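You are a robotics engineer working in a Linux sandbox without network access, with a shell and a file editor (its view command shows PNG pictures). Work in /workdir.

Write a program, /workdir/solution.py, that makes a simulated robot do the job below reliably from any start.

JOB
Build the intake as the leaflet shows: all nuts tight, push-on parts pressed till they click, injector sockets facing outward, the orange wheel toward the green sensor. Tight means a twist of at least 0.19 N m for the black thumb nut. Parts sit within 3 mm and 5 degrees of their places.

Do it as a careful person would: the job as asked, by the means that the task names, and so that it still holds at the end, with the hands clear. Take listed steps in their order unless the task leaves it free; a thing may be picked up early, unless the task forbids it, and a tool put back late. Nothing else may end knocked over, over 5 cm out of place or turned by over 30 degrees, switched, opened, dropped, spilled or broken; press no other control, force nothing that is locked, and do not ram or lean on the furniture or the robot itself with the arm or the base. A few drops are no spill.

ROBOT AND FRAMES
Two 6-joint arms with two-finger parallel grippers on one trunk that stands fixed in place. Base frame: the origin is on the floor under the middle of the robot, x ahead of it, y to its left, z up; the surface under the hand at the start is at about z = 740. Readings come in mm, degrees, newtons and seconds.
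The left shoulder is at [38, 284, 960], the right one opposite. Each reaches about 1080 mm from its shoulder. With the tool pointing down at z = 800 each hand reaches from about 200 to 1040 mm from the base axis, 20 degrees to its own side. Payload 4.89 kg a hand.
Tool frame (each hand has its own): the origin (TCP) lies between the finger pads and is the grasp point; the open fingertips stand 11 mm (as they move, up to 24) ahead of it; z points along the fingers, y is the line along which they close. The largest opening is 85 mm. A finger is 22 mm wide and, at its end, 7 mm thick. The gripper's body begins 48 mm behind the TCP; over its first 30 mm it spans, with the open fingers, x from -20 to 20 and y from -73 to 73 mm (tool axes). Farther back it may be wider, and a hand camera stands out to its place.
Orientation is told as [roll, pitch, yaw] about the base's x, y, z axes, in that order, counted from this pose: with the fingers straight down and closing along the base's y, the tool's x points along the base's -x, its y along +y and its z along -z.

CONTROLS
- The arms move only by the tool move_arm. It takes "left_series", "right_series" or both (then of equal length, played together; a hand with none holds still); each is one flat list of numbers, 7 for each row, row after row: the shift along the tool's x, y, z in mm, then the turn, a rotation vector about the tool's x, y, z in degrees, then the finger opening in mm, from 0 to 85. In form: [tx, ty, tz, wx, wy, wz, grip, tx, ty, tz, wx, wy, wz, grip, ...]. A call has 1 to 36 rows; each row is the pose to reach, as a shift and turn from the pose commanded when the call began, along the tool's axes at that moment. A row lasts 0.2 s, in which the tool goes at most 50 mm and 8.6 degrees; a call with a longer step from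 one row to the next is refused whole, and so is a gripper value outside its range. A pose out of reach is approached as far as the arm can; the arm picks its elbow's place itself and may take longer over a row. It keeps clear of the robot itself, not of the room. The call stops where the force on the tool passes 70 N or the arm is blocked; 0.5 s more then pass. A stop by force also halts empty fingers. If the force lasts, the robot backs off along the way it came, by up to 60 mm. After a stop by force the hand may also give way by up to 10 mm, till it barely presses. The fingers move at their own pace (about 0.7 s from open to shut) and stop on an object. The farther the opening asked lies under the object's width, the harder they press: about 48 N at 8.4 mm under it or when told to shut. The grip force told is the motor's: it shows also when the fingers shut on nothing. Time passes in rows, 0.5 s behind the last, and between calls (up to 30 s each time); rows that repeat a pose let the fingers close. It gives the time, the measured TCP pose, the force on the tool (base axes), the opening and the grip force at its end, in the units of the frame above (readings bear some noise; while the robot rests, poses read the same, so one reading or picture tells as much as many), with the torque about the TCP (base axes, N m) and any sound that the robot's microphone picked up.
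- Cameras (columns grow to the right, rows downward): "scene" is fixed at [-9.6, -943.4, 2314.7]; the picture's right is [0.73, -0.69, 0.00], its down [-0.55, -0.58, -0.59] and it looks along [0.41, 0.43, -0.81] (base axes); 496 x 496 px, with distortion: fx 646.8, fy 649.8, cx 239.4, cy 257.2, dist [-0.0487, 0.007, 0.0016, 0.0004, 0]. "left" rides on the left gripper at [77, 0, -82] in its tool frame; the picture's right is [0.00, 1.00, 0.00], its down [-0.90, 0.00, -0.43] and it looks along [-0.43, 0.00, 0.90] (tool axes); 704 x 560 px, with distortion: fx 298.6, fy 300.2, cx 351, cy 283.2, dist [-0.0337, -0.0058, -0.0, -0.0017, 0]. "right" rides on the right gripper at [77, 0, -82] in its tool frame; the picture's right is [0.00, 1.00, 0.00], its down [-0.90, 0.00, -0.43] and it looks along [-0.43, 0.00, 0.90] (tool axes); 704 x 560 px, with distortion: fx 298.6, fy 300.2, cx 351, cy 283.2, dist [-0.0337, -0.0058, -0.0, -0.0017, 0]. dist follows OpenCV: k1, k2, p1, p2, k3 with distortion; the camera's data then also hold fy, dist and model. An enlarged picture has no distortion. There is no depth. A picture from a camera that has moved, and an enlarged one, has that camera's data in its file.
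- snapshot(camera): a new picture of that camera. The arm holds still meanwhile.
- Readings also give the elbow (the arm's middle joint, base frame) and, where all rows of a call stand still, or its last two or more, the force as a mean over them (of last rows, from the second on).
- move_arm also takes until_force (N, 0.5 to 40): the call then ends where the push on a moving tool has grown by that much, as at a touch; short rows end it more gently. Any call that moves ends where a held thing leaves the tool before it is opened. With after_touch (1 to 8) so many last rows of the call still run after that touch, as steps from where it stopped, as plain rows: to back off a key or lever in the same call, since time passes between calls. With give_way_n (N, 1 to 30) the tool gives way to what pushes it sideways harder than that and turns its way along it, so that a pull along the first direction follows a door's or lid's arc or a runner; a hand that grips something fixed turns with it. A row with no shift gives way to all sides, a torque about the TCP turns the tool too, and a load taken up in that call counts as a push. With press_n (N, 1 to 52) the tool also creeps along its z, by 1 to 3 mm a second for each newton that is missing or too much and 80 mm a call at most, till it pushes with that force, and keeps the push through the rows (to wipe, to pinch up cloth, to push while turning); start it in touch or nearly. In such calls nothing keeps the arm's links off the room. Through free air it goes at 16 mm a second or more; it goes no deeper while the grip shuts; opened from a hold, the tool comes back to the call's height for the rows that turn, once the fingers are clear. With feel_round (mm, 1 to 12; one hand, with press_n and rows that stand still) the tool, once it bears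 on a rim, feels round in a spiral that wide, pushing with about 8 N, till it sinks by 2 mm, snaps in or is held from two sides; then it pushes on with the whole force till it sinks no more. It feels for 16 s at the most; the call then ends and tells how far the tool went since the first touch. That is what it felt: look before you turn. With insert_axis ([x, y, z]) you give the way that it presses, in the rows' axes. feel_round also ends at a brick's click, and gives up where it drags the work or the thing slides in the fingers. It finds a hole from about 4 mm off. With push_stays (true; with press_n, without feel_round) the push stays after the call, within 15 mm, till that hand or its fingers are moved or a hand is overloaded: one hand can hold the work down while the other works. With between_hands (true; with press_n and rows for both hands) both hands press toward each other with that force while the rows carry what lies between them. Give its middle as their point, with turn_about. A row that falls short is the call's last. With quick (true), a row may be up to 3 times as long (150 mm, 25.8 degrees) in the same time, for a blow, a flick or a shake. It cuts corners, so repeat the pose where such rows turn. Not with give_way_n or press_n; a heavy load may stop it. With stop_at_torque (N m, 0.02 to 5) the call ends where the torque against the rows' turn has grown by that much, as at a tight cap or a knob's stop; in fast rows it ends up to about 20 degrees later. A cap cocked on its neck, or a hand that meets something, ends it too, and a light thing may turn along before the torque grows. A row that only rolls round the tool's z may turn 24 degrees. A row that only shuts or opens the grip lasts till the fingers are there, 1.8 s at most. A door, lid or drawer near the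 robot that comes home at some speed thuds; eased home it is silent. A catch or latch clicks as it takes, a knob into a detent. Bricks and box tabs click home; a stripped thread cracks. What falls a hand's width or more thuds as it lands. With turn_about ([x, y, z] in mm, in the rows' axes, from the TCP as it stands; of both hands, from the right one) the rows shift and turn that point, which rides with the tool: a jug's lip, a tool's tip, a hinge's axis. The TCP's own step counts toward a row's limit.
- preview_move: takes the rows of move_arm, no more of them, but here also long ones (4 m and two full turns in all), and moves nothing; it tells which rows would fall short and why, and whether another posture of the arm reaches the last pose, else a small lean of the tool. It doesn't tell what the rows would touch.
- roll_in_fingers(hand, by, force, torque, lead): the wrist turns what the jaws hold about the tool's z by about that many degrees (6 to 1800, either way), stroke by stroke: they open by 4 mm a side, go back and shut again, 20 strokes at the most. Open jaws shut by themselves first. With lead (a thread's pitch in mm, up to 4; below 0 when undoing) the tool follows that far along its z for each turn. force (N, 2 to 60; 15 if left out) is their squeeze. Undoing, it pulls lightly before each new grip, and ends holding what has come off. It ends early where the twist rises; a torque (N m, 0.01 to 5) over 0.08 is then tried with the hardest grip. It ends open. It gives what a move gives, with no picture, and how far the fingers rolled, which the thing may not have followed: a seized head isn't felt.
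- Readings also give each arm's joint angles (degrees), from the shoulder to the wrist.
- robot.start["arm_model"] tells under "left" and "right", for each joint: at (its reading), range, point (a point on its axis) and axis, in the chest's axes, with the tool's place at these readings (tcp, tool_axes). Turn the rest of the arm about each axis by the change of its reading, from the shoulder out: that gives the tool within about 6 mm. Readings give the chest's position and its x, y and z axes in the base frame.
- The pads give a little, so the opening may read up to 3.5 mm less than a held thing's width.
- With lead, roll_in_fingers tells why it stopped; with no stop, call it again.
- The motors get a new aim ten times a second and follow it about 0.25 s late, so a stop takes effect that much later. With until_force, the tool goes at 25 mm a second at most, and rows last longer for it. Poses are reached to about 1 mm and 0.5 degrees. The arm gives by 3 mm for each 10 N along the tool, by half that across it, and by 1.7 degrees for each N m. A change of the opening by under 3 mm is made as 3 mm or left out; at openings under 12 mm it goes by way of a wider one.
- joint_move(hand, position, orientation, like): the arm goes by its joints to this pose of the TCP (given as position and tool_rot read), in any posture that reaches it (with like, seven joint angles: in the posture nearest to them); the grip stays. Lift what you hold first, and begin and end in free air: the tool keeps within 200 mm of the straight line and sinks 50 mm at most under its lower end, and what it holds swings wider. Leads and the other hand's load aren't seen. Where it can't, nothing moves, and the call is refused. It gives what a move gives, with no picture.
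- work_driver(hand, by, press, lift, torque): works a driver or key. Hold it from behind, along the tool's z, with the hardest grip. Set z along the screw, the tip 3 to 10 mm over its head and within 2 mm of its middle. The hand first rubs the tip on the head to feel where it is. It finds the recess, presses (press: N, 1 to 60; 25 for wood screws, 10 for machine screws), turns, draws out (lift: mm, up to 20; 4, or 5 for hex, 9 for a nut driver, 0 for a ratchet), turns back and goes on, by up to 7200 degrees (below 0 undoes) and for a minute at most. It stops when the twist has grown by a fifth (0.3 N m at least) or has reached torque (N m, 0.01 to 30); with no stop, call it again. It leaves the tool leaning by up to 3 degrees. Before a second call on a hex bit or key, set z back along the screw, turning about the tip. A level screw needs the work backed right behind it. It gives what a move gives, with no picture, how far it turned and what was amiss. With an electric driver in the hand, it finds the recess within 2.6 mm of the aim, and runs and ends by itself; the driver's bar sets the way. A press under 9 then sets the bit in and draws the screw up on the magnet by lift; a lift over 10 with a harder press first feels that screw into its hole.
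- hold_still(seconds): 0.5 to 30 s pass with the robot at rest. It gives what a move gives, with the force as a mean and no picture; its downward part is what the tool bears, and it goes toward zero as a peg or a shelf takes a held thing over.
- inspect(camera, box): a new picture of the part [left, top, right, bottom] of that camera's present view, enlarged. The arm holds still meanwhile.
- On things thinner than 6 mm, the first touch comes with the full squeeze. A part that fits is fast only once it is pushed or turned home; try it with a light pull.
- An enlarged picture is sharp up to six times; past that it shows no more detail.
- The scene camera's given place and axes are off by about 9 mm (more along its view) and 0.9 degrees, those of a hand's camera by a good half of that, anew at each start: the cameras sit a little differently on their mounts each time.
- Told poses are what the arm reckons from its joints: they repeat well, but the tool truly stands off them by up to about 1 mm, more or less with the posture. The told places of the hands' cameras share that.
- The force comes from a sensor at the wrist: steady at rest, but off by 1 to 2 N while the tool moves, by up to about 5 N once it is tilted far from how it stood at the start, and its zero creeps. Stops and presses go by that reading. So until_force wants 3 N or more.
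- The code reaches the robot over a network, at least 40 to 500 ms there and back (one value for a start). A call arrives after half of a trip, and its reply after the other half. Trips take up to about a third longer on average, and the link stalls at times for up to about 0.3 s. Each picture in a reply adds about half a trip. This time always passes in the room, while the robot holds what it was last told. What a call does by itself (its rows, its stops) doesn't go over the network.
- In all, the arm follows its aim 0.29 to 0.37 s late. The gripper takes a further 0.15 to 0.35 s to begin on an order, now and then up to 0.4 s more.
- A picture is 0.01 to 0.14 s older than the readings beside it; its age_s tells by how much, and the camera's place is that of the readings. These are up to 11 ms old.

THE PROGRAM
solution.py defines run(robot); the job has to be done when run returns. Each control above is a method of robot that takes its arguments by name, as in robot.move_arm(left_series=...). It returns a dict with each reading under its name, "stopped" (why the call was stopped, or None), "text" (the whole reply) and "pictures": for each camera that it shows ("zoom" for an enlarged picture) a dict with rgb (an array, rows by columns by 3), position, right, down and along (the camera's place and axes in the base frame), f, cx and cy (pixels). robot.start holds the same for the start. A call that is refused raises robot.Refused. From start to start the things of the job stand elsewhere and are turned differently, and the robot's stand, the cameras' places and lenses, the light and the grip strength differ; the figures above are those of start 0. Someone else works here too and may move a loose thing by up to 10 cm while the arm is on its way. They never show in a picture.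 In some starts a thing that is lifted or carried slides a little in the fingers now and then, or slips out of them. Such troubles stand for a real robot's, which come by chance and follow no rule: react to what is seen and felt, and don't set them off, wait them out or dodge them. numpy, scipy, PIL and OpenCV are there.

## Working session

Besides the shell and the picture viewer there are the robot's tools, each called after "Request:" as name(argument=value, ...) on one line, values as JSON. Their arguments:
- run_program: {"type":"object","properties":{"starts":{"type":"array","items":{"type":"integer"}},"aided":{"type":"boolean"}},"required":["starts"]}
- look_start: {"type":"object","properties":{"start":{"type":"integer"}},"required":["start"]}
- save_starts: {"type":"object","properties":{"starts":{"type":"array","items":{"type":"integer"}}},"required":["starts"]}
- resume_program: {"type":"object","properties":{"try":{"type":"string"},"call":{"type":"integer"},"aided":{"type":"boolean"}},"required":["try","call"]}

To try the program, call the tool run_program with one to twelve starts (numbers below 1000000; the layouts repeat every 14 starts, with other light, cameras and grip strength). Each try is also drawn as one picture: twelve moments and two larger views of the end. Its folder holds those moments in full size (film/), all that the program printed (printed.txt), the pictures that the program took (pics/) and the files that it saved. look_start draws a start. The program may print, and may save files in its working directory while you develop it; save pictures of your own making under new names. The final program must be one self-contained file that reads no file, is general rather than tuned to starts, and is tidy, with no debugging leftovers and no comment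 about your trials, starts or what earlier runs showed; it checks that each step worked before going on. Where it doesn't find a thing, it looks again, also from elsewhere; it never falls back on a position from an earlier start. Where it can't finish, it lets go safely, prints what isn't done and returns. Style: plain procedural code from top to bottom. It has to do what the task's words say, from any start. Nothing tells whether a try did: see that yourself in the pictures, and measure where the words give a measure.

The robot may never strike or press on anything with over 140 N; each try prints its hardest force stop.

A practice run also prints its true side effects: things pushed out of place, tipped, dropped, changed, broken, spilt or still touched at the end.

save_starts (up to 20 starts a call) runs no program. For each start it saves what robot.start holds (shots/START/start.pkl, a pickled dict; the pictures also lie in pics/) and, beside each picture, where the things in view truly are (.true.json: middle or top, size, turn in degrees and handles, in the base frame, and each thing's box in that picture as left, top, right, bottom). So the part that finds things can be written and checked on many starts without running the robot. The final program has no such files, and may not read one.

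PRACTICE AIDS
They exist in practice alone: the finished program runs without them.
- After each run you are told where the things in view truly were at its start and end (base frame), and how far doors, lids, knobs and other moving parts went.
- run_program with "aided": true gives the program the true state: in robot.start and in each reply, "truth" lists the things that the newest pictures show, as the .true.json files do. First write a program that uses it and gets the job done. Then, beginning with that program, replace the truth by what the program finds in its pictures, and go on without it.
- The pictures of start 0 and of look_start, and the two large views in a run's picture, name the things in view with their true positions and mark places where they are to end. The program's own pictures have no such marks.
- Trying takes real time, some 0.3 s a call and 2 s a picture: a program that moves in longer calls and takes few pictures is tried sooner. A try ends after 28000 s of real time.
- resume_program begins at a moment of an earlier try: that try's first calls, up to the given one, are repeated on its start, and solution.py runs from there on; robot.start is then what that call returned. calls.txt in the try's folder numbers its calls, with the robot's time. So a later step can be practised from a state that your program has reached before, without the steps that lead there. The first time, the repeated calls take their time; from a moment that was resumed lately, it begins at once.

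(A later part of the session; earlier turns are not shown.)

```bash
cd /workdir; cat src/20_shapes.py src/40_vision.py
```

```text
# ---------------------------------------------------------------- the kit
# Each part's frame lies in the middle of its underside, turned as it is when fitted.
# The base's x points from the injector bosses to the tray, its y to the left.

ROW = (96, 32, -32, -96)
BOSS_X = -78
RAIL_STUDS = [(-106, 64), (-106, -64)]
COVER_STUDS = [(-16, 168), (-16, -168)]


def base_pieces():
    pieces = block('steel', (-121, 51.5), (-185, 185), (0, 10))
    pieces += block('slate', (-44, 44), (-138, 138), (42.5, 46.5), 17)
    for y in ROW:
        pieces += lathe('slate', [(10, 13), (26, 13)], (BOSS_X, y, 0)) + ring('dark', 6.2, (BOSS_X, y, 26))
        pieces += lathe('dark', [(10, 23.7), (16, 23.7), (16, 21.5), (42.5, 21.5)], (0, y, 0))
        pieces += ring('dark', 18.2, (0, y, 46.5))
    for s in (1, -1):
        pieces += block('slate', sorted((s * 40, s * 44)), (-121, 121), (46.5, 62))
        pieces += block('slate', (-27, 27), sorted((s * 134, s * 138)), (46.5, 62))
    for studs, top in ((RAIL_STUDS, 80.4), (COVER_STUDS, 62.2)):
        tip = top + (12.2 if studs is RAIL_STUDS else 10.3)
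        for x, y in studs:
            pieces += lathe('steel', [(10, 7), (top, 7), (top, 3), (tip - 2, 3), (tip, 1.8)], (x, y, 0))
    return pieces


def cover_pieces():
    pieces = block('dark', (-44, 44), (-134.5, 134.5), (0, 42), 19, 11)
    pieces += lathe('steel', [(42, 24), (48, 24), (48, 20), (56.5, 20), (58, 18.6)]) + ring('dark', 14.8, (0, 0, 58))
    pieces += block('steel', (-11, 11), (68, 96), (42, 45)) + lathe('steel', [(45, 3.4), (51, 3.4), (52, 2.4)], (0, 82, 0))
    pieces += lathe('brass', [(42, 10), (45, 10), (45, 4.9), (52, 4.9), (53, 3.9)], (0, -82, 0))
    for x, y in COVER_STUDS:
        pieces += block('steel', (x - 11, x + 11), sorted((y * 0.77, y * 178 / 168)), (0, 4)) + ring('dark', 3.4, (x, y, 4))
    return pieces


def rail_pieces():
    pieces = block('red', (-9.5, 9.5), (-110, 110), (9.7, 27))
    pieces += lathe('blue', [(-133, 4), (-129.5, 5.8), (-118, 5.8), (-118, 7.6), (116, 7.6)], (0, 0, 18), Y)
    for y in ROW:
        pieces += lathe('red', [(0, 9), (9.7, 9)], (0, y, 0))
    for _, y in RAIL_STUDS:
        pieces += block('red', (-38, -9), (y - 10, y + 10), (20.5, 27), 2) + ring('dark', 3.5, (-28, y, 27))
    return pieces


def trumpet_pieces(wall, mouth, core, top):
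    return (lathe(wall, [(0, 17.7), (8, 17.7), (8, 21), (11, 21), (11, 18), (top - 12, 18), (top - 4, 20.3)])
            + lathe(mouth, [(top - 4, 20.3), (top - 2, 25), (top, 25)]) + ring(mouth, 22, (0, 0, top))
            + disc(core, 13, (0, 0, top)) + disc(core, 14, (0, 0, 0), -1))


PIECES = {
    'base': base_pieces(),
    'cover': cover_pieces(),
    'rail': rail_pieces(),
    'leaflet': [solid('white', outline(94, 213) + (94, 0), outline(2, 213) + (154, 0), 0, 263)],
    'holder': block('white', (-92, 92), (-20, 20), (0, 14))
    + [ring('slate', 6.8, (x, 0, 14))[0] for x in (-69, -23, 23, 69)],
    'injector': lathe('chrome', [(0, 4.7), (1.3, 6), (10, 6), (10, 8.5), (21, 8.5)])
    + lathe('yellow', [(21, 8.5), (38, 8.5), (40, 7)]) + lathe('chrome', [(40, 5), (50.6, 5), (52, 3.7)])
    + block('dark', (-18.8, -6), (-6.3, 6.3), (26, 37)),
    'nut': lathe('dark', [(0, 7.2), (4.2, 7.2), (4.2, 11.6), (14.3, 11.6), (15, 11)]) + ring('dark', 4.1, (0, 0, 15))
    + ring('dark', 4.1, (0, 0, 0), -1),
    'blue trumpet': trumpet_pieces('blue', 'blue', 'blue', 54),
    'silver trumpet': trumpet_pieces('mirror', 'steel', 'chrome', 36),
    'green sensor': lathe('brass', [(0, 9.5), (9, 9.5)]) + lathe('green', [(9, 8.5), (24, 8.5), (26, 7)])
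    + ring('dark', 4.5, (0, 0, 26)) + ring('dark', 5.2, (0, 0, 0), -1),
    'grey sensor': block('slate', (-10, 10), (-14, 14), (0, 10), 1.7) + block('slate', (-10, 10), (-14, 14), (10, 16), 1.7)
    + block('slate', (-10, 10), (-14, 14), (16, 16.8), 1.7, 1.2) + block('dark', (-4.4, 4.4), (-6, 6), (16.8, 25), 1)
    + ring('dark', 3.8, (0, 0, 0), -1),
    'restrictor': lathe('white', [(0, 24.5), (13.4, 24.5), (17.4, 19.1), (39.4, 13.7), (44.2, 14.6), (49.2, 23.3), (52.3, 23.3),
                                  (52.3, 20), (60.5, 20), (62, 18.6)]) + ring('steel', 21.5, (0, 0, 0), -1)
    + ring('steel', 15.8, (0, 0, 62)),
    'throttle': lathe('mirror', [(0, 24.3), (26.3, 24.3)]) + lathe('steel', [(26.3, 19.8), (34.7, 19.8), (36.2, 18.4)])
    + disc('steel', 25, (0, 0, 26.3)) + ring('brass', 15.2, (0, 0, 36.2)) + lathe('orange', [(-34.2, 12), (-28.6, 12)], (0, 0, 16.8), Y),
    'filter': lathe('dark', [(0, 24.9), (11, 24.9), (11, 28.6), (15, 28.6)]) + lathe('maroon', [(15, 27.6), (51, 22.6)])
    + lathe('steel', [(51, 23.2), (54, 23.2)]),
}

# How a thing can rest on the table, as (tilt of its axis, spin about it); the likeliest come first.
UPRIGHT, UPSIDE_DOWN = (0, 0), (180, 0)
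RESTS = {
    'injector': [(tilt, spin) for tilt in (90, 78, 102) for spin in (97, -97)] + [(63, 180), UPRIGHT],
    'nut': [UPRIGHT, UPSIDE_DOWN, (90, 0)],
    'rail': [UPRIGHT, UPSIDE_DOWN, (90, 0), (35, 180)],
    'blue trumpet': [UPRIGHT, UPSIDE_DOWN, (85, 0)],
    'silver trumpet': [UPRIGHT, UPSIDE_DOWN, (81, 0)],
    'green sensor': [(93, 0), UPRIGHT, UPSIDE_DOWN],
    'grey sensor': [(90, 0), (90, 90), UPRIGHT],
    'restrictor': [(91, 0), UPRIGHT, UPSIDE_DOWN],
    'throttle': [UPRIGHT, UPSIDE_DOWN, (90, 25), (90, 155), (90, -45), (90, -135)],
    'filter': [UPRIGHT, UPSIDE_DOWN, (98, 0)],
}
# These have to point the right way; their last piece, the socket or the wheel, shows it.
MARKED = ('injector', 'throttle')
ROUND = ('nut', 'blue trumpet', 'silver trumpet', 'green sensor', 'restrictor', 'filter')


def fingertip(opening):
    """How far the fingertips stand ahead of the TCP."""
    return np.sqrt(57.15 ** 2 - (opening / 2 - 6.4) ** 2) - 33.3


def pad_pieces(opening):
    pieces, h, tip = [], opening / 2, fingertip(opening)
    for s in (1, -1):
        for inner, outer in ((0, 1.4), (1.4, 6.6)):
            pieces += block('steel', (-11, 11), sorted((s * (h + inner), s * (h + outer))), (tip - 37.5, tip - 3.7))
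        pieces += [solid('steel', outline(11, 3.3), outline(7, 3.3), tip - 3.7, tip, pose(s * (h + 3.3) * Y))]
    return pieces


@functools.lru_cache(None)
def gripper_pieces(opening):
    pieces, h, tip = pad_pieces(opening), opening / 2, fingertip(opening)
    for s in (1, -1):
        knuckle, heel = (0, s * (h + 7.5), tip - 42.5), (0, s * (h + 25), tip - 48.5)
        pieces += block('dark', (-8, 8), sorted((s * (h + 6.6), s * (h + 13.2))), (tip - 42, tip - 10))
        pieces += bar('dark', knuckle, heel, 14, 6.5) + bar('dark', (0, s * 13, -77), knuckle, 17.5, 6.3)
        pieces += bar('dark', (0, s * 58, -75), heel, 14, 8)
    return pieces + block('dark', (-20, 20), (-38, 38), (-80, -48))


WRIST_PIECES = (lathe('dark', [(-190, 41), (-80, 38), (-70, 30)]) + block('dark', (-57, -35), (-20, 20), (-125, -83))
                + block('dark', (35, 75), (-7, 7), (-124, -93)) + block('dark', (64, 102), (-15, 15), (-113, -75)))


@functools.lru_cache(None)
def model(kind):
    """What the cameras and the planner need to know about one kind of thing."""
    pieces = PIECES[kind]
    solids = [p for p in pieces if 'rings' in p]
    corners = np.vstack([r for p in solids for r in p['rings']])
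    centre = (corners.min(0) + corners.max(0)) / 2
    radius = norm(corners - centre, axis=1).max()
    points, normals, colours = surface_samples(pieces, radius / 30)
    random = np.random.default_rng(0)
    shares = {c: np.mean(colours == c) for c in sorted(set(colours))}
    chance = np.array([shares[c] for c in colours]) ** -0.5
    spots = random.choice(len(points), 120, replace=False, p=chance / chance.sum())
    outward = unit(random.normal(size=(70, 3)))
    tips = corners[(corners @ outward.T).argmax(0)]
    rests = np.array([turn(tilt * Y) @ turn(spin * Z) for tilt, spin in RESTS.get(kind, [UPRIGHT])])
    rests = rests @ pose(-centre)
    return dict(solids=solids, corners=corners, centre=centre, radius=radius, skin=points, skin_normals=normals,
                edges=edge_samples(pieces, min(3.01, 0.5 + radius / 50)),
                spots=points[spots], normals=normals[spots], colours=[list(SHADES).index(c) for c in colours[spots]],
                tips=tips, halo=tips + (3 + radius / 25) * outward, outward=outward,
                rests=shifted(rests, -apply(rests, corners)[..., 2].min(1)[:, None] * Z))
# ---------------------------------------------------------------- vision

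CAMERA = pose([76.7, 0, -82], rot(-25.55 * Y) @ rot(90 * Z))

# Each shade as log(red / green), log(blue / green) and log(brightness), all against the table's wood.
SHADES = {
    'wood': (0, 0, 0), 'shadow': (0.02, -0.03, -0.45), 'dark': (-0.07, 0.19, -1.15), 'slate': (-0.1, 0.22, -0.5),
    'steel': (-0.09, 0.19, -0.1), 'white': (-0.07, 0.16, 0.3), 'red': (0.95, 0.1, -0.3), 'maroon': (0.9, 0.2, -1),
    'blue': (-0.45, 0.72, -0.3), 'green': (-0.65, -0.3, -0.45), 'yellow': (0.13, -0.8, 0), 'orange': (0.5, -0.7, -0.25),
    'brass': (0.02, -0.36, -0.4), 'felt': (-0.36, -0.03, -0.2), 'chrome': (-0.1, 0.22, -0.5),
    'mirror': (-0.09, 0.19, -0.1),
}
SHADE_POINTS = np.array(list(SHADES.values()), np.float32) * np.float32([1, 1, 0.3])
UNSEEN = len(SHADES)
AGREEMENT = 2 * np.exp(-((SHADE_POINTS[:, None] - SHADE_POINTS) ** 2).sum(2) / 0.1) - 1
AGREEMENT[:, :2] = -1, -0.7
AGREEMENT[-2:, :2] = (-0.6, 0.4), (0, 0.3)
# After the shades come UNSEEN, and the shades once more for pixels that a known thing accounts for.
AGREEMENT = np.c_[AGREEMENT, np.zeros(UNSEEN), np.minimum(AGREEMENT, 0.2)]
BARE = np.r_[1, 1, np.full(UNSEEN - 2, -1), 0, np.ones(UNSEEN)]


def make_view(picture, hand):
    """A picture without distortion, with the poses of its camera and of the tool."""
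    rgb, f, centre = picture['rgb'], picture['f'], np.array([picture['cx'], picture['cy']])
    if picture.get('dist') is not None:
        given, wanted = (np.array([[f, 0, centre[0]], [0, fy, centre[1]], [0, 0, 1]]) for fy in (picture['fy'], f))
        rgb = cv2.undistort(rgb, given, np.array(picture['dist'], float), None, wanted)
    axes = Rotation.from_matrix(np.column_stack([picture[k] for k in ('right', 'down', 'along')])).as_matrix()
    tool = pose(picture['position'], axes) @ inv(CAMERA)
    return dict(rgb=rgb, f=f, centre=centre, camera=tool @ hand['mount'], tool=tool, grippers=[])


def project(view, points):
    local = (points - view['camera'][:3, 3]) @ view['camera'][:3, :3]
    return local[..., :2] * (view['f'] / np.maximum(local[..., 2:], 1)) + view['centre']


def inside(view, pixels, margin=0):
    return ((pixels >= margin) & (pixels < np.subtract(view['rgb'].shape[1::-1], margin))).all(-1)


def lookup(view, image, points):
    """The values of an image with an UNSEEN border at the pixels of the points."""
    pixels = project(view, points) + 0.5
    rows, columns = (np.clip(pixels[..., 1 - k], 0, image.shape[k] - 1).astype(int) for k in (0, 1))
    return image[rows, columns]


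def blot_out(view, image, solids, T, margin):
    """Mark as UNSEEN what the solids cover."""
    for piece in solids:
        points = apply(T, np.vstack(piece['rings']))
        if ((points - view['camera'][:3, 3]) @ view['camera'][:3, 2]).min() > 10:
            hull = cv2.convexHull(project(view, points).round().astype(np.int32))
            cv2.fillConvexPoly(image, hull, UNSEEN)
            cv2.polylines(image, [hull], True, UNSEEN, 2 * margin + 1)


def shades(view):
    """The shade of each pixel; UNSEEN at the border and on the grippers."""
    if 'shades' not in view:
        logs = np.log(cv2.blur(view['rgb'], (3, 3)).astype(np.float32) + 2)
        r, g, b = logs[::4, ::4].reshape(-1, 3).T
        wooden = (abs(r - g - 0.19) < 0.15) & (abs(g - b - 0.38) < 0.17) & (g > 4.2)
        if wooden.mean() > 0.03:
            world['wood'] = np.median(np.c_[r, g, b][wooden], axis=0)
        r, g, b = cv2.split(logs - world['wood'])
        features = np.dstack([r - g, b - g, 0.3 * np.maximum(np.maximum(r, g), b)])
        image = (features @ SHADE_POINTS.T - (SHADE_POINTS ** 2).sum(1) / 2).argmax(2).astype(np.uint8)
        image[:2] = image[-2:] = image[:, :2] = image[:, -2:] = UNSEEN
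        for solids, T in view['grippers']:
            blot_out(view, image, solids, T, 3)
        view['shades'] = image
    return view['shades']


def unexplained(view, known):
    """The shades of a view without the things that are known."""
    image = shades(view).copy()
    for thing in known:
        blot_out(view, image, model(thing['kind'])['solids'], thing['pose'], 1)
    return image


def discounted(view, known):
    """The shades of a view, marked where they are those of a known thing at its place."""
    image, seen = shades(view).copy(), shades(view)
    for colour, agreement in zip(SHADES, AGREEMENT):
        covered = np.zeros_like(image)
        for thing in known:
            blot_out(view, covered, [p for p in model(thing['kind'])['solids'] if p['colour'] == colour], thing['pose'], 1)
        marked = (covered == UNSEEN) & (agreement[seen] > 0.3)
        image[marked] = seen[marked] + UNSEEN + 1
    return image


def colour_scores(kind, poses, views, images):
    """For each pose, how well the thing's colours and the bare table around it match: -1 to 1."""
    m = model(kind)
    centres = (poses @ np.r_[m['centre'], 1])[:, :3]
    sums = np.zeros((4, len(poses)))
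    for view, image in zip(views, images):
        shown = np.flatnonzero(inside(view, project(view, centres), -40))
        for i in np.array_split(shown, 1 + len(shown) // 1000):
            way = view['camera'][:3, 3] - centres[i]
            near = np.minimum(1.5, 350 / norm(way, axis=1)) ** 2
            way = np.einsum('nij,ni->nj', poses[i, :3, :3], unit(way))
            shade = lookup(view, image, apply(poses[i], m['spots']))
            facing = np.maximum(way @ m['normals'].T, 0)
            weight = facing * (shade != UNSEEN) * (near / facing.sum(1))[:, None]
            sums[:2, i] += (weight * AGREEMENT[m['colours'], shade]).sum(1), weight.sum(1)
            shade = lookup(view, image, apply(poses[i], m['halo']))
            weight = (abs(way @ m['outward'].T) < 0.3) * (shade != UNSEEN) * near[:, None] / 21
            sums[2:, i] += (weight * BARE[shade]).sum(1), weight.sum(1)
    seen = sums[1] / (sums[1] + 0.2)
    return seen * (0.7 * sums[0] / (sums[1] + 1e-6) + 0.3 * sums[2] / (sums[3] + 0.1))


def same_pose(kind, A, B, mm, degrees):
    centre = np.r_[model(kind)['centre'], 1]
    turned = angle(A[..., :3, 2], B[..., :3, 2])
    if kind not in ROUND:
        spun = angle(A[..., :3, 0], B[..., :3, 0])
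        turned = np.maximum(turned, np.minimum(spun, 180 - spun) if kind in ('grey sensor', 'holder') else spun)
    return (norm((A - B) @ centre, axis=-1) < mm) & (turned < degrees)


def places_on_table(step):
    (x0, y0), (x1, y1) = world['table']
    return np.stack(np.meshgrid(np.arange(x0, x1, step), np.arange(y0, y1, step), TABLE), -1).reshape(-1, 3)


def colour_search(kind, views, images, allowed, rests, count, per_place):
    """The best-matching different poses of a thing at rest on the table, with their scores."""
    m = model(kind)
    step = 2.5 + m['radius'] / 20
    main = list(SHADES).index('yellow') if kind == 'injector' else np.bincount(m['colours']).argmax()
    places = places_on_table(step)
    places = places[allowed(places)]
    probes = places + apply(rests[0], m['centre'])
    votes, voters = np.zeros((2, len(places)))
    for view, image in zip(views, images):
        mask = cv2.morphologyEx((AGREEMENT[main][image] > 0.3).astype(np.uint8), cv2.MORPH_OPEN, np.ones((3, 3)))
        width = int(view['f'] / 350 * (4 + (25 if 'trumpet' in kind else m['radius'] / 5)))
        seen = lookup(view, image, probes) != UNSEEN
        votes += seen * lookup(view, cv2.dilate(mask, np.ones((width, width))), probes)
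        voters += seen
    places = places[(votes > 0.5 * voters) | (voters < (kind == 'leaflet'))]
    symmetric = [kind in ROUND and abs(rest[2, 2]) > 0.99 for rest in rests]
    turned = np.concatenate([pairs(spins(360 if s else 12 if step > 5 else 20), r) for r, s in zip(rests, symmetric)])
    poses = pairs(pose(places), turned[turned[:, 0, 0] > 0.85] if kind == 'leaflet' else turned)
    scores = colour_scores(kind, poses, views, images)
    found, random = [], np.random.default_rng(0)
    while len(poses) and len(found) < count:
        T = poses[scores.argmax()]
        crowded = sum(same_pose(kind, earlier, T, m['radius'], 181) for _, earlier in found) + 1 >= per_place
        kept = ~same_pose(kind, poses, T, *((m['radius'], 181) if crowded else (2.5 * step, 45)))
        poses, scores = poses[kept], scores[kept]
        for scale in (1, 0.6, 0.3):
            jitter = np.r_[[[0, 0, 0]], random.uniform(-scale, scale, (60, 3))]
            centre = apply(T, m['centre'])
            tried = pose(centre + jitter * [step, step, 0], rot(12 * jitter[:, 2:] * Z)) @ pose(-centre) @ T
            tried_scores = colour_scores(kind, tried, views, images)
            T = tried[tried_scores.argmax()]
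        found.append((tried_scores.max(), T))
    return found


def visible_edges(m, T, view, known):
    """The edge samples of a model that a view shows."""
    eye, edges = view['camera'][:3, 3], m['edges']
    way = apply(inv(T), eye) - edges[:, 0]
    a, b, bend = ((u * v).sum(1) for u, v in ((way, edges[:, 2]), (way, edges[:, 3]), (edges[:, 2], edges[:, 3])))
    edges = edges[(a * b < 0) | ((a > 0) & (b > 0) & ((bend < 0.8) | (bend > 0.99999)))]
    edges = edges[inside(view, project(view, apply(T, edges[:, 0])), 8)]
    edges = edges[::1 + len(edges) // 900]
    for solids, at in [(m['solids'], T)] + view['grippers'] + [(model(t['kind'])['solids'], t['pose']) for t in known]:
        edges = edges[~hidden(solids, apply(inv(at) @ T, edges[:, 0]), apply(inv(at), eye))]
    return edges


def tone(view):
    if 'tone' not in view:
        view['tone'] = cv2.GaussianBlur(np.sqrt(view['rgb'].astype(np.float32)), (0, 0), 0.8)
    return view['tone']


def edge_scores(edges, poses, view, tolerance):
    """For each pose, how well the edges lie on edges of the picture that run the same way."""
    u, v = (cv2.Sobel(tone(view), -1, k, 1 - k, scale=1 / 8) for k in (1, 0))
    u, v = (cv2.transform(product, np.ones((1, 3))) for product in (u * u - v * v, 2 * u * v))
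    size = cv2.magnitude(u, v) + 1e-6
    size /= np.minimum(np.sqrt(size) / 0.4, 1)
    blur = 0.5 + tolerance * view['f'] / norm(apply(poses[0], edges[0, 0]) - view['camera'][:3, 3])
    field = cv2.GaussianBlur(cv2.merge([u / size, v / size]), (0, 0), blur).view(np.complex64)[..., 0]
    scores = []
    for batch in np.array_split(poses, 1 + len(poses) // 1000):
        points = apply(batch, edges[:, 0])
        way = (project(view, apply(batch, edges[:, 0] + 0.1 * edges[:, 1])) - project(view, points)) @ [1, 1j]
        scores.append(-(lookup(view, field, points) * way.conj() / way).real.mean(1))
    return np.concatenate(scores)


def edge_offsets(view, points, directions, reach):
    """The direction across each edge, how far along it the picture has an edge, and how clearly."""
    rays = points - view['camera'][:3, 3]
    across = unit(np.cross(directions, rays))
    pixels = project(view, points)
    normal = (project(view, points + 0.1 * across) - pixels) * 10
    scale = norm(normal, axis=1)
    normal /= scale[:, None]
    half = max(3.0, reach * np.median(scale))
    stride = max(0.5, half / 20)
    s = np.arange(-half - 2 * stride, half + 2.1 * stride, stride)
    line = pixels[:, None] + s[:, None] * normal[:, None]
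    profile = sum(cv2.remap(tone(view), (line + k * normal[:, None, ::-1] * [1, -1]).astype(np.float32), None,
                            cv2.INTER_LINEAR, borderMode=cv2.BORDER_REPLICATE) for k in (-2, 0, 2)) / 3
    slope = norm(profile[:, 2:] - profile[:, :-2], axis=2) / max(1, stride)
    before, middle, after, s = slope[:, :-2], slope[:, 1:-1], slope[:, 2:], s[2:-2]
    merit = (middle > before) * (middle >= after) * np.minimum(middle, 0.5) * np.exp(-1.5 * (s / half) ** 2)
    best = np.arange(len(points)), merit.argmax(1)
    peak = (before - after)[best] / np.minimum((before - 2 * middle + after)[best], -1e-6) / 2
    offset = s[best[1]] + stride * np.clip(peak, -1, 1)
    return across, offset / scale, np.clip(middle[best] / 0.4, 0, 1) * (merit[best] > 0.08), scale


def descend(m, T, expected, give, axes, views, edges, reaches):
    """Move a pose onto the edges in the views, held near the expected one; gives it and its quality."""
    frame = np.kron(np.eye(2), axes)
    stiffness = frame @ np.diag(np.asarray(give, float) ** -2) @ frame.T
    count = max(40, sum(len(e) for e in edges))
    for reach in reaches:
        centre = apply(T, m['centre'])
        drift = np.r_[centre - apply(expected, m['centre']), rotvec(T[:3, :3] @ expected[:3, :3].T)]
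        normal, right, quality = stiffness.copy(), -stiffness @ drift, 0
        for view, samples in zip(views, edges):
            if len(samples):
                points = apply(T, samples[:, 0])
                across, offset, strength, scale = edge_offsets(view, points, samples[:, 1] @ T[:3, :3].T, reach)
                rows = np.c_[across, np.radians(np.cross(points - centre, across))]
                weight = 700 / count * strength / (1 + (offset / np.maximum(0.4 * reach, 0.6 / scale)) ** 2)
                normal += rows.T @ (rows * weight[:, None])
                right += rows.T @ (offset * weight)
                quality += (strength * np.exp(-(offset / np.maximum(0.35, 0.9 / scale)) ** 2)).sum() / count
        step = np.linalg.solve(normal, right)
        T = pose(centre + step[:3], rot(step[3:])) @ pose(-centre) @ T
    return T, quality


def fit_edges(m, expected, views, give, known=(), axes=np.eye(3), count=0, tolerance=0.5):
    """The pose that fits the edges best, and the share of edges that it matches.

    `give` tells how far the thing may have shifted and turned, along and about `axes`. Besides the
    expected pose, `count` poses within twice that range are tried; one has to be right to the `tolerance`.
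    """
    edges = [visible_edges(m, expected, view, known) for view in views]
    starts = [expected]
    if count:
        moves = np.random.default_rng(0).uniform(-2, 2, (count, 6)) * give @ np.kron(np.eye(2), axes.T)
        centre = apply(expected, m['centre'])
        poses = pose(centre + moves[:, :3], rot(moves[:, 3:])) @ pose(-centre) @ expected
        scores = np.zeros(count)
        for view, samples in zip(views, edges):
            if len(samples) > 10:
                scores += len(samples) * edge_scores(samples[::1 + len(samples) // 120], poses, view, tolerance)
        starts += list(poses[np.argsort(-scores)[:6]])
    few = [e[::1 + len(e) // 250] for e in edges]
    rough = [descend(m, T, expected, give, axes, views, few, np.geomspace(4 * tolerance, 0.8, 4)) for T in starts]
    T = max(rough, key=lambda fit: fit[1])[0]
    edges = [visible_edges(m, T, view, known) for view in views]
    return descend(m, T, expected, give, axes, views, edges, (1, 0.7, 0.6, 0.5))


def fit_spin(m, T, view, known):
    """Turn a part about its axis till its socket or wheel lies on the edges in the view, and fit it anew."""
    mark = dict(m, edges=edge_samples(m['solids'][-1:], 0.5), centre=m['solids'][-1]['centre'] * Z)
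    T = fit_edges(mark, T, [view], (0.15, 0.15, 0.15, 0.05, 0.05, 8), known, T[:3, :3], 200, 0.4)[0]
    return fit_edges(m, T, [view], (0.2, 0.2, 0.2, 0.1, 0.1, 1.5), known, T[:3, :3])


def fit_likely(kind, expected, view, narrow, wide, known=(), axes=np.eye(3), **changes):
    """Fit a part that is likely close to the expected pose; a pose farther off has to match clearly better."""
    m, spin = dict(model(kind), **changes), 7 if kind in MARKED else 0.4
    close, far = (fit_edges(m, expected, [view], (*give, spin), known, axes, count)
                  for give, count in ((narrow, 1500), (wide, 12000)))
    T, quality = far if far[1] > close[1] + 0.1 else close
    return fit_spin(m, T, view, known) if kind in MARKED else (T, quality)


def camera_mount(view, opening, give, count):
    """Where the camera truly sits on its hand, from a picture of the finger pads."""
    pads, eye = pad_pieces(opening), view['camera']
    m = dict(solids=pads, edges=edge_samples([p for p in pads if p['radius'] > 15], 0.5), centre=CAMERA[:3, 3])
    T, quality = fit_edges(m, view['tool'], [view], (give, give, 1.8 * give, 0.25, 0.25, 0.25), (), eye[:3, :3], count)
    return inv(T) @ eye, quality
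```

```bash
cd /workdir; cat src/45_finding.py src/55_looking.py
```

```text
# ---------------------------------------------------------------- finding the things

KIT = {'base': 1, 'leaflet': 1, 'cover': 1, 'holder': 1, 'rail': 1, 'blue trumpet': 2, 'filter': 1, 'injector': 4,
       'green sensor': 1, 'restrictor': 1, 'throttle': 1, 'silver trumpet': 2, 'grey sensor': 1, 'nut': 4}
LEAST_MERIT = {'base': 0.75, 'leaflet': 0.6, 'injector': 0.55, 'throttle': 0.7}
GOOD_FIT = 0.5


def find_table(views):
    """The lowest and highest x and y of the table top, as far as the views show it."""
    grid = np.stack(np.meshgrid(np.arange(250, 1400, 5.0), np.arange(-1100, 1100, 5.0), TABLE, indexing='ij'), -1)[:, :, 0]
    seen = np.array([lookup(view, shades(view), grid) for view in views])
    wood = ((seen == 0).sum(0) > 0.3 * (seen != UNSEEN).sum(0)).astype(np.uint8)
    labels = cv2.connectedComponents(cv2.morphologyEx(wood, cv2.MORPH_OPEN, np.ones((5, 5))))[1]
    top = grid[(labels > 0) & (np.bincount(labels.ravel())[labels] > 1500)][:, :2]
    return np.percentile(top, [0.2, 99.8], axis=0)


def on_table(points, margin=0):
    low, high = world['table']
    return ((points[..., :2] > low + margin) & (points[..., :2] < high - margin)).all(-1)


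def others(thing=None):
    """The things that are not in a hand, but for one."""
    return [t for t in world['things'] if t is not thing and not t.get('hand')]


def centre_of(thing):
    return apply(thing['pose'], model(thing['kind'])['centre'])


def overlap(kind, T, known):
    """How deep a thing at this pose would stand in the known things."""
    m = model(kind)
    points, centre = apply(T, m['spots']), apply(T, m['centre'])
    near = [t for t in known if norm(centre_of(t) - centre) < m['radius'] + model(t['kind'])['radius']]
    return max([depth_in(model(t['kind'])['solids'], apply(inv(t['pose']), points)).max() for t in near], default=-1)


def nearest_views(views, kind, T, count):
    """The views that show the most of a thing."""
    points = apply(T, model(kind)['spots'])
    detail = [np.mean(lookup(view, shades(view), points) != UNSEEN) * view['f'] / norm(view['camera'][:3, 3] - T[:3, 3])
              for view in views]
    return [views[i] for i in np.argsort(detail)[::-1][:count] if detail[i] > 0.05]


def on_the_table(kind, T):
    return shifted(T, (TABLE - apply(T, model(kind)['corners'])[:, 2].min()) * Z)


def at_rest(kind, T):
    """Whether a pose is one in which a thing can rest on the bare table."""
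    m = model(kind)
    ups = m['rests'][:, 2, :3]
    off = abs(angle(ups, Z) - angle(T[2, :3], Z)) if kind in ROUND else angle(ups, T[2, :3])
    return off.min() < 12 and abs(apply(T, m['corners'])[:, 2].min() - TABLE) < 1


def fit_resting(kind, T, views, known, shift):
    """Fit a thing that rests on the table and lies within about twice `shift` of a pose."""
    m, tilt = model(kind), 0.05 if abs(T[2, 2]) > 0.999 else 3 if kind == 'injector' else 0.7
    for size in (shift, max(1, shift / 4)):
        give = size, size, 0.1, tilt, tilt, min(8, 100 * size / m['radius'])
        T, quality = fit_edges(m, on_the_table(kind, T), views, give, known, count=600, tolerance=max(0.5, size / 4))
    return on_the_table(kind, T), quality


def fit_perched(kind, T, views, known, shift):
    """Fit a thing that may be tilted any way, at any height."""
    m = model(kind)
    for size in np.maximum(0.7, shift * np.array([1.6, 0.7, 0.3])):
        give = [size] * 3 + [min(12, 120 * size / m['radius'])] * 3
        T, quality = fit_edges(m, T, views, give, known, count=2500, tolerance=max(0.5, size / 2.5))
    return T, quality


def fit_leaflet(T, views):
    """Shift and turn the leaflet till the rim of its front divides the paper from the wood."""
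    slope = np.linspace(0, 1, 12)[:, None] * [152, 0, 263]
    rim = np.vstack([np.linspace(-213, 213, 24)[:, None] * Y, slope + 213 * Y, slope - 213 * Y])
    outward = np.repeat([-X, Y, -Y], [24, 12, 12], axis=0)
    for size in (90, 40, 15, 5):
        moves = np.random.default_rng(0).uniform(-size, size, (600, 3))
        poses = T @ pose(moves * [0.4, 1, 0], rot(moves[:, 2:] / 7 * Z))
        T = poses[np.argmax(sum(np.sign(gap) * BARE[lookup(view, shades(view), apply(poses, rim + gap * size * outward))].sum(1)
                                for view in views for gap in (-0.5, -0.15, 0.15, 0.5)))]
    return T


def ranked(kind, guesses, views, images, known, perched=False):
    """Fit guessed poses by their edges. Gives (merit, share of edges matched, pose) for each, the likeliest first."""
    found = []
    for T in guesses:
        best = nearest_views(views, kind, T, 3)
        if best:
            T, quality = (fit_perched if perched else fit_resting)(kind, T, best, known, 2 + model(kind)['radius'] / 35)
            depth = np.clip(overlap(kind, T, known) - 3, 0, 10)
            doubt = depth / 40 + max(0, GOOD_FIT - quality) if perched else depth / 10
            found.append((colour_scores(kind, T[None], views, images)[0] + quality - doubt, quality, T))
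    return best_first(found)


def best_first(found):
    return sorted(found, key=lambda item: -item[0])


def search(kind, views, known, rests, count):
    """Where things of a kind may lie on the table."""
    images = [unexplained(view, known) for view in views]
    guesses = colour_search(kind, views, images, on_table, rests, count, 3)
    return ranked(kind, [T for score, T in guesses if score > 0.25], views, images, known)


def search_near(thing, views, known, reach):
    """How a thing may lie on the table close to where it was, trying each way in which it can rest."""
    kind, centre = thing['kind'], centre_of(thing)
    images = [unexplained(view, known) for view in views]
    guesses = []
    for rest in model(kind)['rests']:
        count = 1 if kind in ROUND and abs(rest[2, 2]) > 0.99 else 7 if kind == 'nut' else 3
        guesses += colour_search(kind, views, images, lambda p: norm((p - centre)[:, :2], axis=1) < reach, [rest], count, count)
    least = max([0.25] + [score - 0.22 for score, _ in guesses])
    guesses = [thing['pose']] * int(at_rest(kind, thing['pose'])) + [T for score, T in guesses if score > least]
    return ranked(kind, guesses, views, images, known)


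def settled(kind, places, turns, heights):
    """The poses in which a thing, so turned and with its centre over these places, touches what lies below."""
    m = model(kind)
    poses = pose(places * [1, 1, 0], turns) @ pose(-m['centre'])
    points = apply(poses, np.vstack([m['spots'], m['tips']]))
    return shifted(poses, (np.maximum(height_at(heights, points), TABLE) - points[..., 2]).max(1)[:, None] * Z)


def best_apart(kind, poses, scores, count, per_place):
    """The poses that score best among those that differ clearly."""
    kept, scores, radius = [], scores.copy(), model(kind)['radius']
    while len(kept) < count and scores.max() > -1:
        kept.append(poses[scores.argmax()])
        crowded = same_pose(kind, np.array(kept), kept[-1], radius, 181).sum() >= per_place
        scores[same_pose(kind, poses, kept[-1], *((radius, 181) if crowded else (radius / 3, 30)))] = -1
    return np.array(kept)


def search_perched(thing, views, known, reach):
    """How a thing may lie close to where it was if it is tilted any way, or lies on other things."""
    kind, m, random = thing['kind'], model(thing['kind']), np.random.default_rng()
    heights, images = height_map(known), [discounted(view, known) for view in views]
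    count = int(np.clip(400 * (reach / m['radius']) ** 2, 6000, 30000))
    places = centre_of(thing) + random.uniform(-reach, reach, (count, 3))
    turns = Rotation.random(count).as_matrix()
    turns[::2] = rot(random.uniform(0, 360, (count, 1))[::2] * Z) @ random.choice(m['rests'], count)[::2, :3, :3]
    poses = np.concatenate([settled(kind, places[i], turns[i], heights) for i in np.array_split(range(count), 10)])
    for spread in (1, 0.8, 0.6, 0.45, 0.3, 0.2, 0.1):
        kept = best_apart(kind, poses, colour_scores(kind, poses, views, images), 80, 20)
        poses = np.repeat(kept, 40, axis=0)
        centres, moves = (poses @ np.r_[m['centre'], 1])[:, :3], random.normal(0, spread, (2, len(poses), 3))
        poses = pose(centres + moves[0] * m['radius'] / 4, rot(25 * moves[1])) @ pose(-centres) @ poses
        poses = np.concatenate([kept, poses[apply(poses, m['tips'])[..., 2].min(1) > TABLE - 3]])
    guesses = best_apart(kind, poses, colour_scores(kind, poses, views, images), 12, 6)
    return ranked(kind, [thing['pose'], *guesses], views, images, known, perched=True)
# ---------------------------------------------------------------- looking around

def travel(hand, goal):
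    rows = plan_way(hand, goal)
    if rows is None:
        raise Trouble(f'the {hand["name"]} arm has no free way')
    glide(hand, rows)


def park(hand):
    goal = pose([440, 560 * hand['side'], TABLE + 330], DOWN)
    if norm((goal - hand['aim'])[:3, 3]) > 20:
        travel(hand, goal)


def take_view(hand, point=None, radius=0):
    """A picture from a hand's camera: all of it, or enlarged round a point."""
    if point is None:
        picture = world['robot'].snapshot(camera=hand['name'])['pictures'][hand['name']]
    else:
        lens, (x, y, z) = hand['lens'], apply(inv(hand['tool'] @ hand['mount']), point)
        size = np.array(lens['rgb'].shape[1::-1])
        half = size / size[1] * np.clip(lens['f'] * radius / max(z, 1), size[1] / 12, size[1] / 2)
        middle = np.clip(lens['f'] * np.array([x, y]) / max(z, 1) + [lens['cx'], lens['cy']], half, size - half)
        box = [int(v) for v in (*(middle - half), *(middle + half))]
        picture = world['robot'].inspect(camera=hand['name'], box=box)['pictures']['zoom']
    view, second = make_view(picture, hand), other(hand)
    view['grippers'] = [(gripper_pieces(round(min(85, hand['opening']))), view['tool']),
                        (gripper_pieces(round(min(85, second['opening']))) + WRIST_PIECES, second['tool'])]
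    return view


def calibrate(hand):
    """Find the camera's true place on the hand, at a narrow and at a wide opening of the fingers."""
    for _ in range(3):
        hand['mount'], qualities = CAMERA, []
        for opening, give, count in ((20, 4.5, 20000), (85, 0.4, 0)):
            set_grip(hand, opening)
            view = take_view(hand, apply(hand['tool'], 5 * Z), 50)
            hand['mount'], quality = camera_mount(dict(view, grippers=[]), min(85, hand['opening']), give, count)
            qualities.append(quality)
        if min(qualities) > 0.62:
            break
        move_straight(hand, shifted(hand['aim'], 40 * X))


def go_and_see(hands, points, distance, near=None, earlier=()):
    """Bring a camera to where it has the points in plain sight, and give its hand.

    If it can, it stays `near` a tool pose, or looks from another side than the `earlier` views did.
    """
    middle = points.mean(0)
    turns = pairs(np.concatenate([[np.eye(4)], pairs(spins(45), turn([[20, 0, 0], [35, 0, 0]]))]), spins(30) @ pose(R=DOWN))
    rays = apply(CAMERA, distance * unit([[0, 0, 1], [0, -0.4, 1]]))
    poses = pose(middle) @ pairs(turns, pose(-rays))
    sights = (poses @ CAMERA)[:, :3, 3] - middle
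    cost = 3 + ((angle(sights, Z) - 55 * bool(earlier)) / 25) ** 2 + (lean(poses) / 30) ** 2
    for view in earlier:
        cost += 10 * (angle(sights, view['camera'][:3, 3] - middle) < 45)
    if near is not None:
        close = np.array([shifted(near @ pose(-back * Z), up * Z) for back in (55, 85) for up in (10, 40)])
        cost = np.r_[np.arange(4) / 4, cost + norm(rotvec(inv(near) @ poses), axis=1) / 60]
        poses = np.concatenate([close, poses])
    heights, choices = widened(height_map(others()), 12), []
    for hand in hands:
        costs = cost + stance_cost(hand, poses, 0)
        free = [i for i in np.argsort(costs)[:150] if costs[i] < np.inf
                and clear_of(heights, apply(poses[i], hand_points(round(hand['grip']))), 8).all()]
        for i in free[:25]:
            eye = (poses[i] @ CAMERA)[:3, 3]
            covered = np.any([hidden(model(t['kind'])['solids'], apply(inv(t['pose']), points), apply(inv(t['pose']), eye))
                              for t in others() if norm(centre_of(t) - middle) > 8] + [points[:, 2] < 0], axis=0)
            choices.append((costs[i] + 15 * covered.mean(), hand, poses[i]))
    for _, hand, T in sorted(choices, key=lambda choice: choice[0])[:8]:
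        park(other(hand))
        rows = plan_way(hand, T)
        if rows:
            glide(hand, rows)
            return hand
    return None


def overview():
    """Pictures of the whole table from above."""
    views = []
    for hand in world['hands']:
        park(other(hand))
        set_grip(hand, 85)
        for x, y in ((520, 130), (780, 130), (800, 480), (520, 480)):
            travel(hand, pose([x, y * hand['side'], TABLE + 310], DOWN))
            views.append(take_view(hand))
    return views


def views_of(places, distance=230):
    views = []
    for place in places:
        hand = go_and_see(world['hands'], place + np.array([[0, -40, 0], [0, 0, 0], [0, 40, 0]]), distance)
        views += [take_view(hand)] if hand else []
    return views


def missing(kind):
    return KIT[kind] - sum(thing['kind'] == kind for thing in world['things'])


def add_things(kinds, views, rests=slice(None)):
    """Search the views for the things of these kinds that are still missing."""
    for kind in filter(missing, kinds):
        for merit, _, T in search(kind, views, others(), model(kind)['rests'][rests], 3 * missing(kind) + 2):
            if missing(kind) and merit > LEAST_MERIT.get(kind, 0.8) and overlap(kind, T, others()) < 5:
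                if not any(same_pose(kind, T, t['pose'], 16, 181) for t in world['things'] if t['kind'] == kind):
                    world['things'].append(dict(kind=kind, pose=T, loose=kind != 'base'))


def thing_of(kind):
    return next((thing for thing in world['things'] if thing['kind'] == kind), None)


def survey():
    """Find the table and all that lies on it; what the base hides is seen from behind it."""
    views = overview()
    world['table'] = find_table(views)
    add_things(list(KIT)[:5], views, slice(1))
    base = thing_of('base')
    if not base:
        raise Trouble('the base is not to be seen')
    views += views_of(apply(base['pose'], [[65, y, 5] for y in (140, 0, -140)]))
    base['pose'] = fit_resting('base', base['pose'], nearest_views(views, 'base', base['pose'], 4), others(base), 3)[0]
    leaflet = thing_of('leaflet')
    if leaflet:
        leaflet['pose'] = fit_leaflet(leaflet['pose'], views)
    for kind in KIT:
        add_things([kind], views, slice({'injector': 6, 'grey sensor': 2}.get(kind, 1)))
    add_things(KIT, views)
    for kind in filter(missing, KIT):
        check_doubtful(kind, search(kind, views, others(), model(kind)['rests'], 5))


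def check_doubtful(kind, found):
    """Have a close look at what might be a missing thing."""
    for merit, _, T in found[:3]:
        if missing(kind) and merit > 0.4:
            thing = dict(kind=kind, pose=T, loose=True)
            world['things'].append(thing)
            if not examine(thing):
                remove(thing)


def look_for(kind):
    """Search again for a missing thing: where it was last, all over the table, then closer and from other sides."""
    (x0, y0), (x1, y1) = world['table']
    wanted, lost, views = missing(kind), world['lost'].get(kind), []
    if lost:
        for _ in range(2):
            place = np.r_[centre_of(lost)[:2], TABLE + 20]
            hand = go_and_see(world['hands'], place + 60 * np.array([X, Y, -X, -Y]), 260, earlier=views)
            views += [take_view(hand)] if hand else []
        add_things([kind], views)
        if missing(kind) == wanted and views:
            found = best_first(search_near(lost, views, others(), 150) + search_perched(lost, views, others(), 130))
            check_doubtful(kind, [item for k, item in enumerate(found)
                                  if not any(same_pose(kind, item[2], T, 20, 181) for _, _, T in found[:k])])
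    for x in (None, x0 + 480, x0 + 290, x0 + 100):
        if missing(kind) == wanted:
            views = views_of([np.array([x, y, TABLE]) for y in np.linspace(y0 + 150, y1 - 150, 5)], 280) if x else overview()
            add_things([kind], views)
    world['searches in vain'][kind] = (world['searches in vain'].get(kind, 0) + 1) * (missing(kind) == wanted)


def look_for_missing():
    for kind in KIT:
        while missing(kind) and world['searches in vain'].get(kind, 0) < 2:
            look_for(kind)


def remove(thing):
    world['things'] = [t for t in world['things'] if t is not thing]


def lose(thing):
    remove(thing)
    world['lost'][thing['kind']] = thing


def is_gone(thing, view):
    """Whether a view shows clearly that a thing is no longer at its place on the table."""
    image = unexplained(view, others(thing))
    seen = np.mean(lookup(view, image, apply(thing['pose'], model(thing['kind'])['spots'])) != UNSEEN)
    poses = shifted(thing['pose'], np.array(list(itertools.product((-3, 0, 3), (-3, 0, 3), (0,)))))
    return (seen > 0.8 and norm(centre_of(thing) - view['camera'][:3, 3]) < 380
            and colour_scores(thing['kind'], poses, [view], [image]).max() < 0.05)


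def note_changes(view, skipped=None):
    """Follow the loose things that have been moved."""
    for thing in others(skipped):
        if thing['loose'] and thing['kind'] != 'leaflet' and is_gone(thing, view):
            found = search_near(thing, [view], others(thing), 130)
            if found and found[0][0] > LEAST_MERIT.get(thing['kind'], 0.8):
                thing['pose'] = found[0][2]
            else:
                lose(thing)


def examine(thing, leg=None):
    """Go and measure a loose thing from close by, from more sides while in doubt. Tells whether it was found."""
    kind, m, views, looks = thing['kind'], model(thing['kind']), [], 0
    hand, near = (leg['hand'], thing['pose'] @ leg['hold']) if leg else (None, None)
    for _ in range(6):
        before, target = centre_of(thing), (apply(thing['pose'], m['spots'][:30]), 150 + m['radius'] / 2, near, views)
        hand = hand and go_and_see([hand], *target) or go_and_see(world['hands'], *target)
        if not hand:
            break
        wide, near, looks = take_view(hand), None, looks + 1
        note_changes(wide, thing)
        views += [take_view(hand, before, m['radius'] + 22), wide][:1 + (m['radius'] > 60)]
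        known = others(thing)
        found = search_near(thing, views, known, 18)
        if not found or found[0][1] < GOOD_FIT:
            moved = [item for item in search_near(thing, [wide], known, 130) if not same_pose(kind, item[2], thing['pose'], 20, 181)]
            found = best_first(found + moved + (search_perched(thing, views, known, 25) if looks > 1 else []))
        if found and found[0][0] > LEAST_MERIT.get(kind, 0.8):
            merit, quality, thing['pose'] = found[0]
            rival = max([0] + [other_merit for other_merit, _, T in found if not same_pose(kind, T, thing['pose'], 5, 20)])
            if norm(centre_of(thing) - before) > 20:
                views, looks = [], 0
            elif quality > GOOD_FIT and merit > rival + 0.15 or looks >= 3:
                fit = fit_resting if at_rest(kind, thing['pose']) else fit_perched
                thing['pose'] = fit(kind, thing['pose'], views, known, 1)[0]
                return True
        elif looks >= 2:
            break
    return False
```

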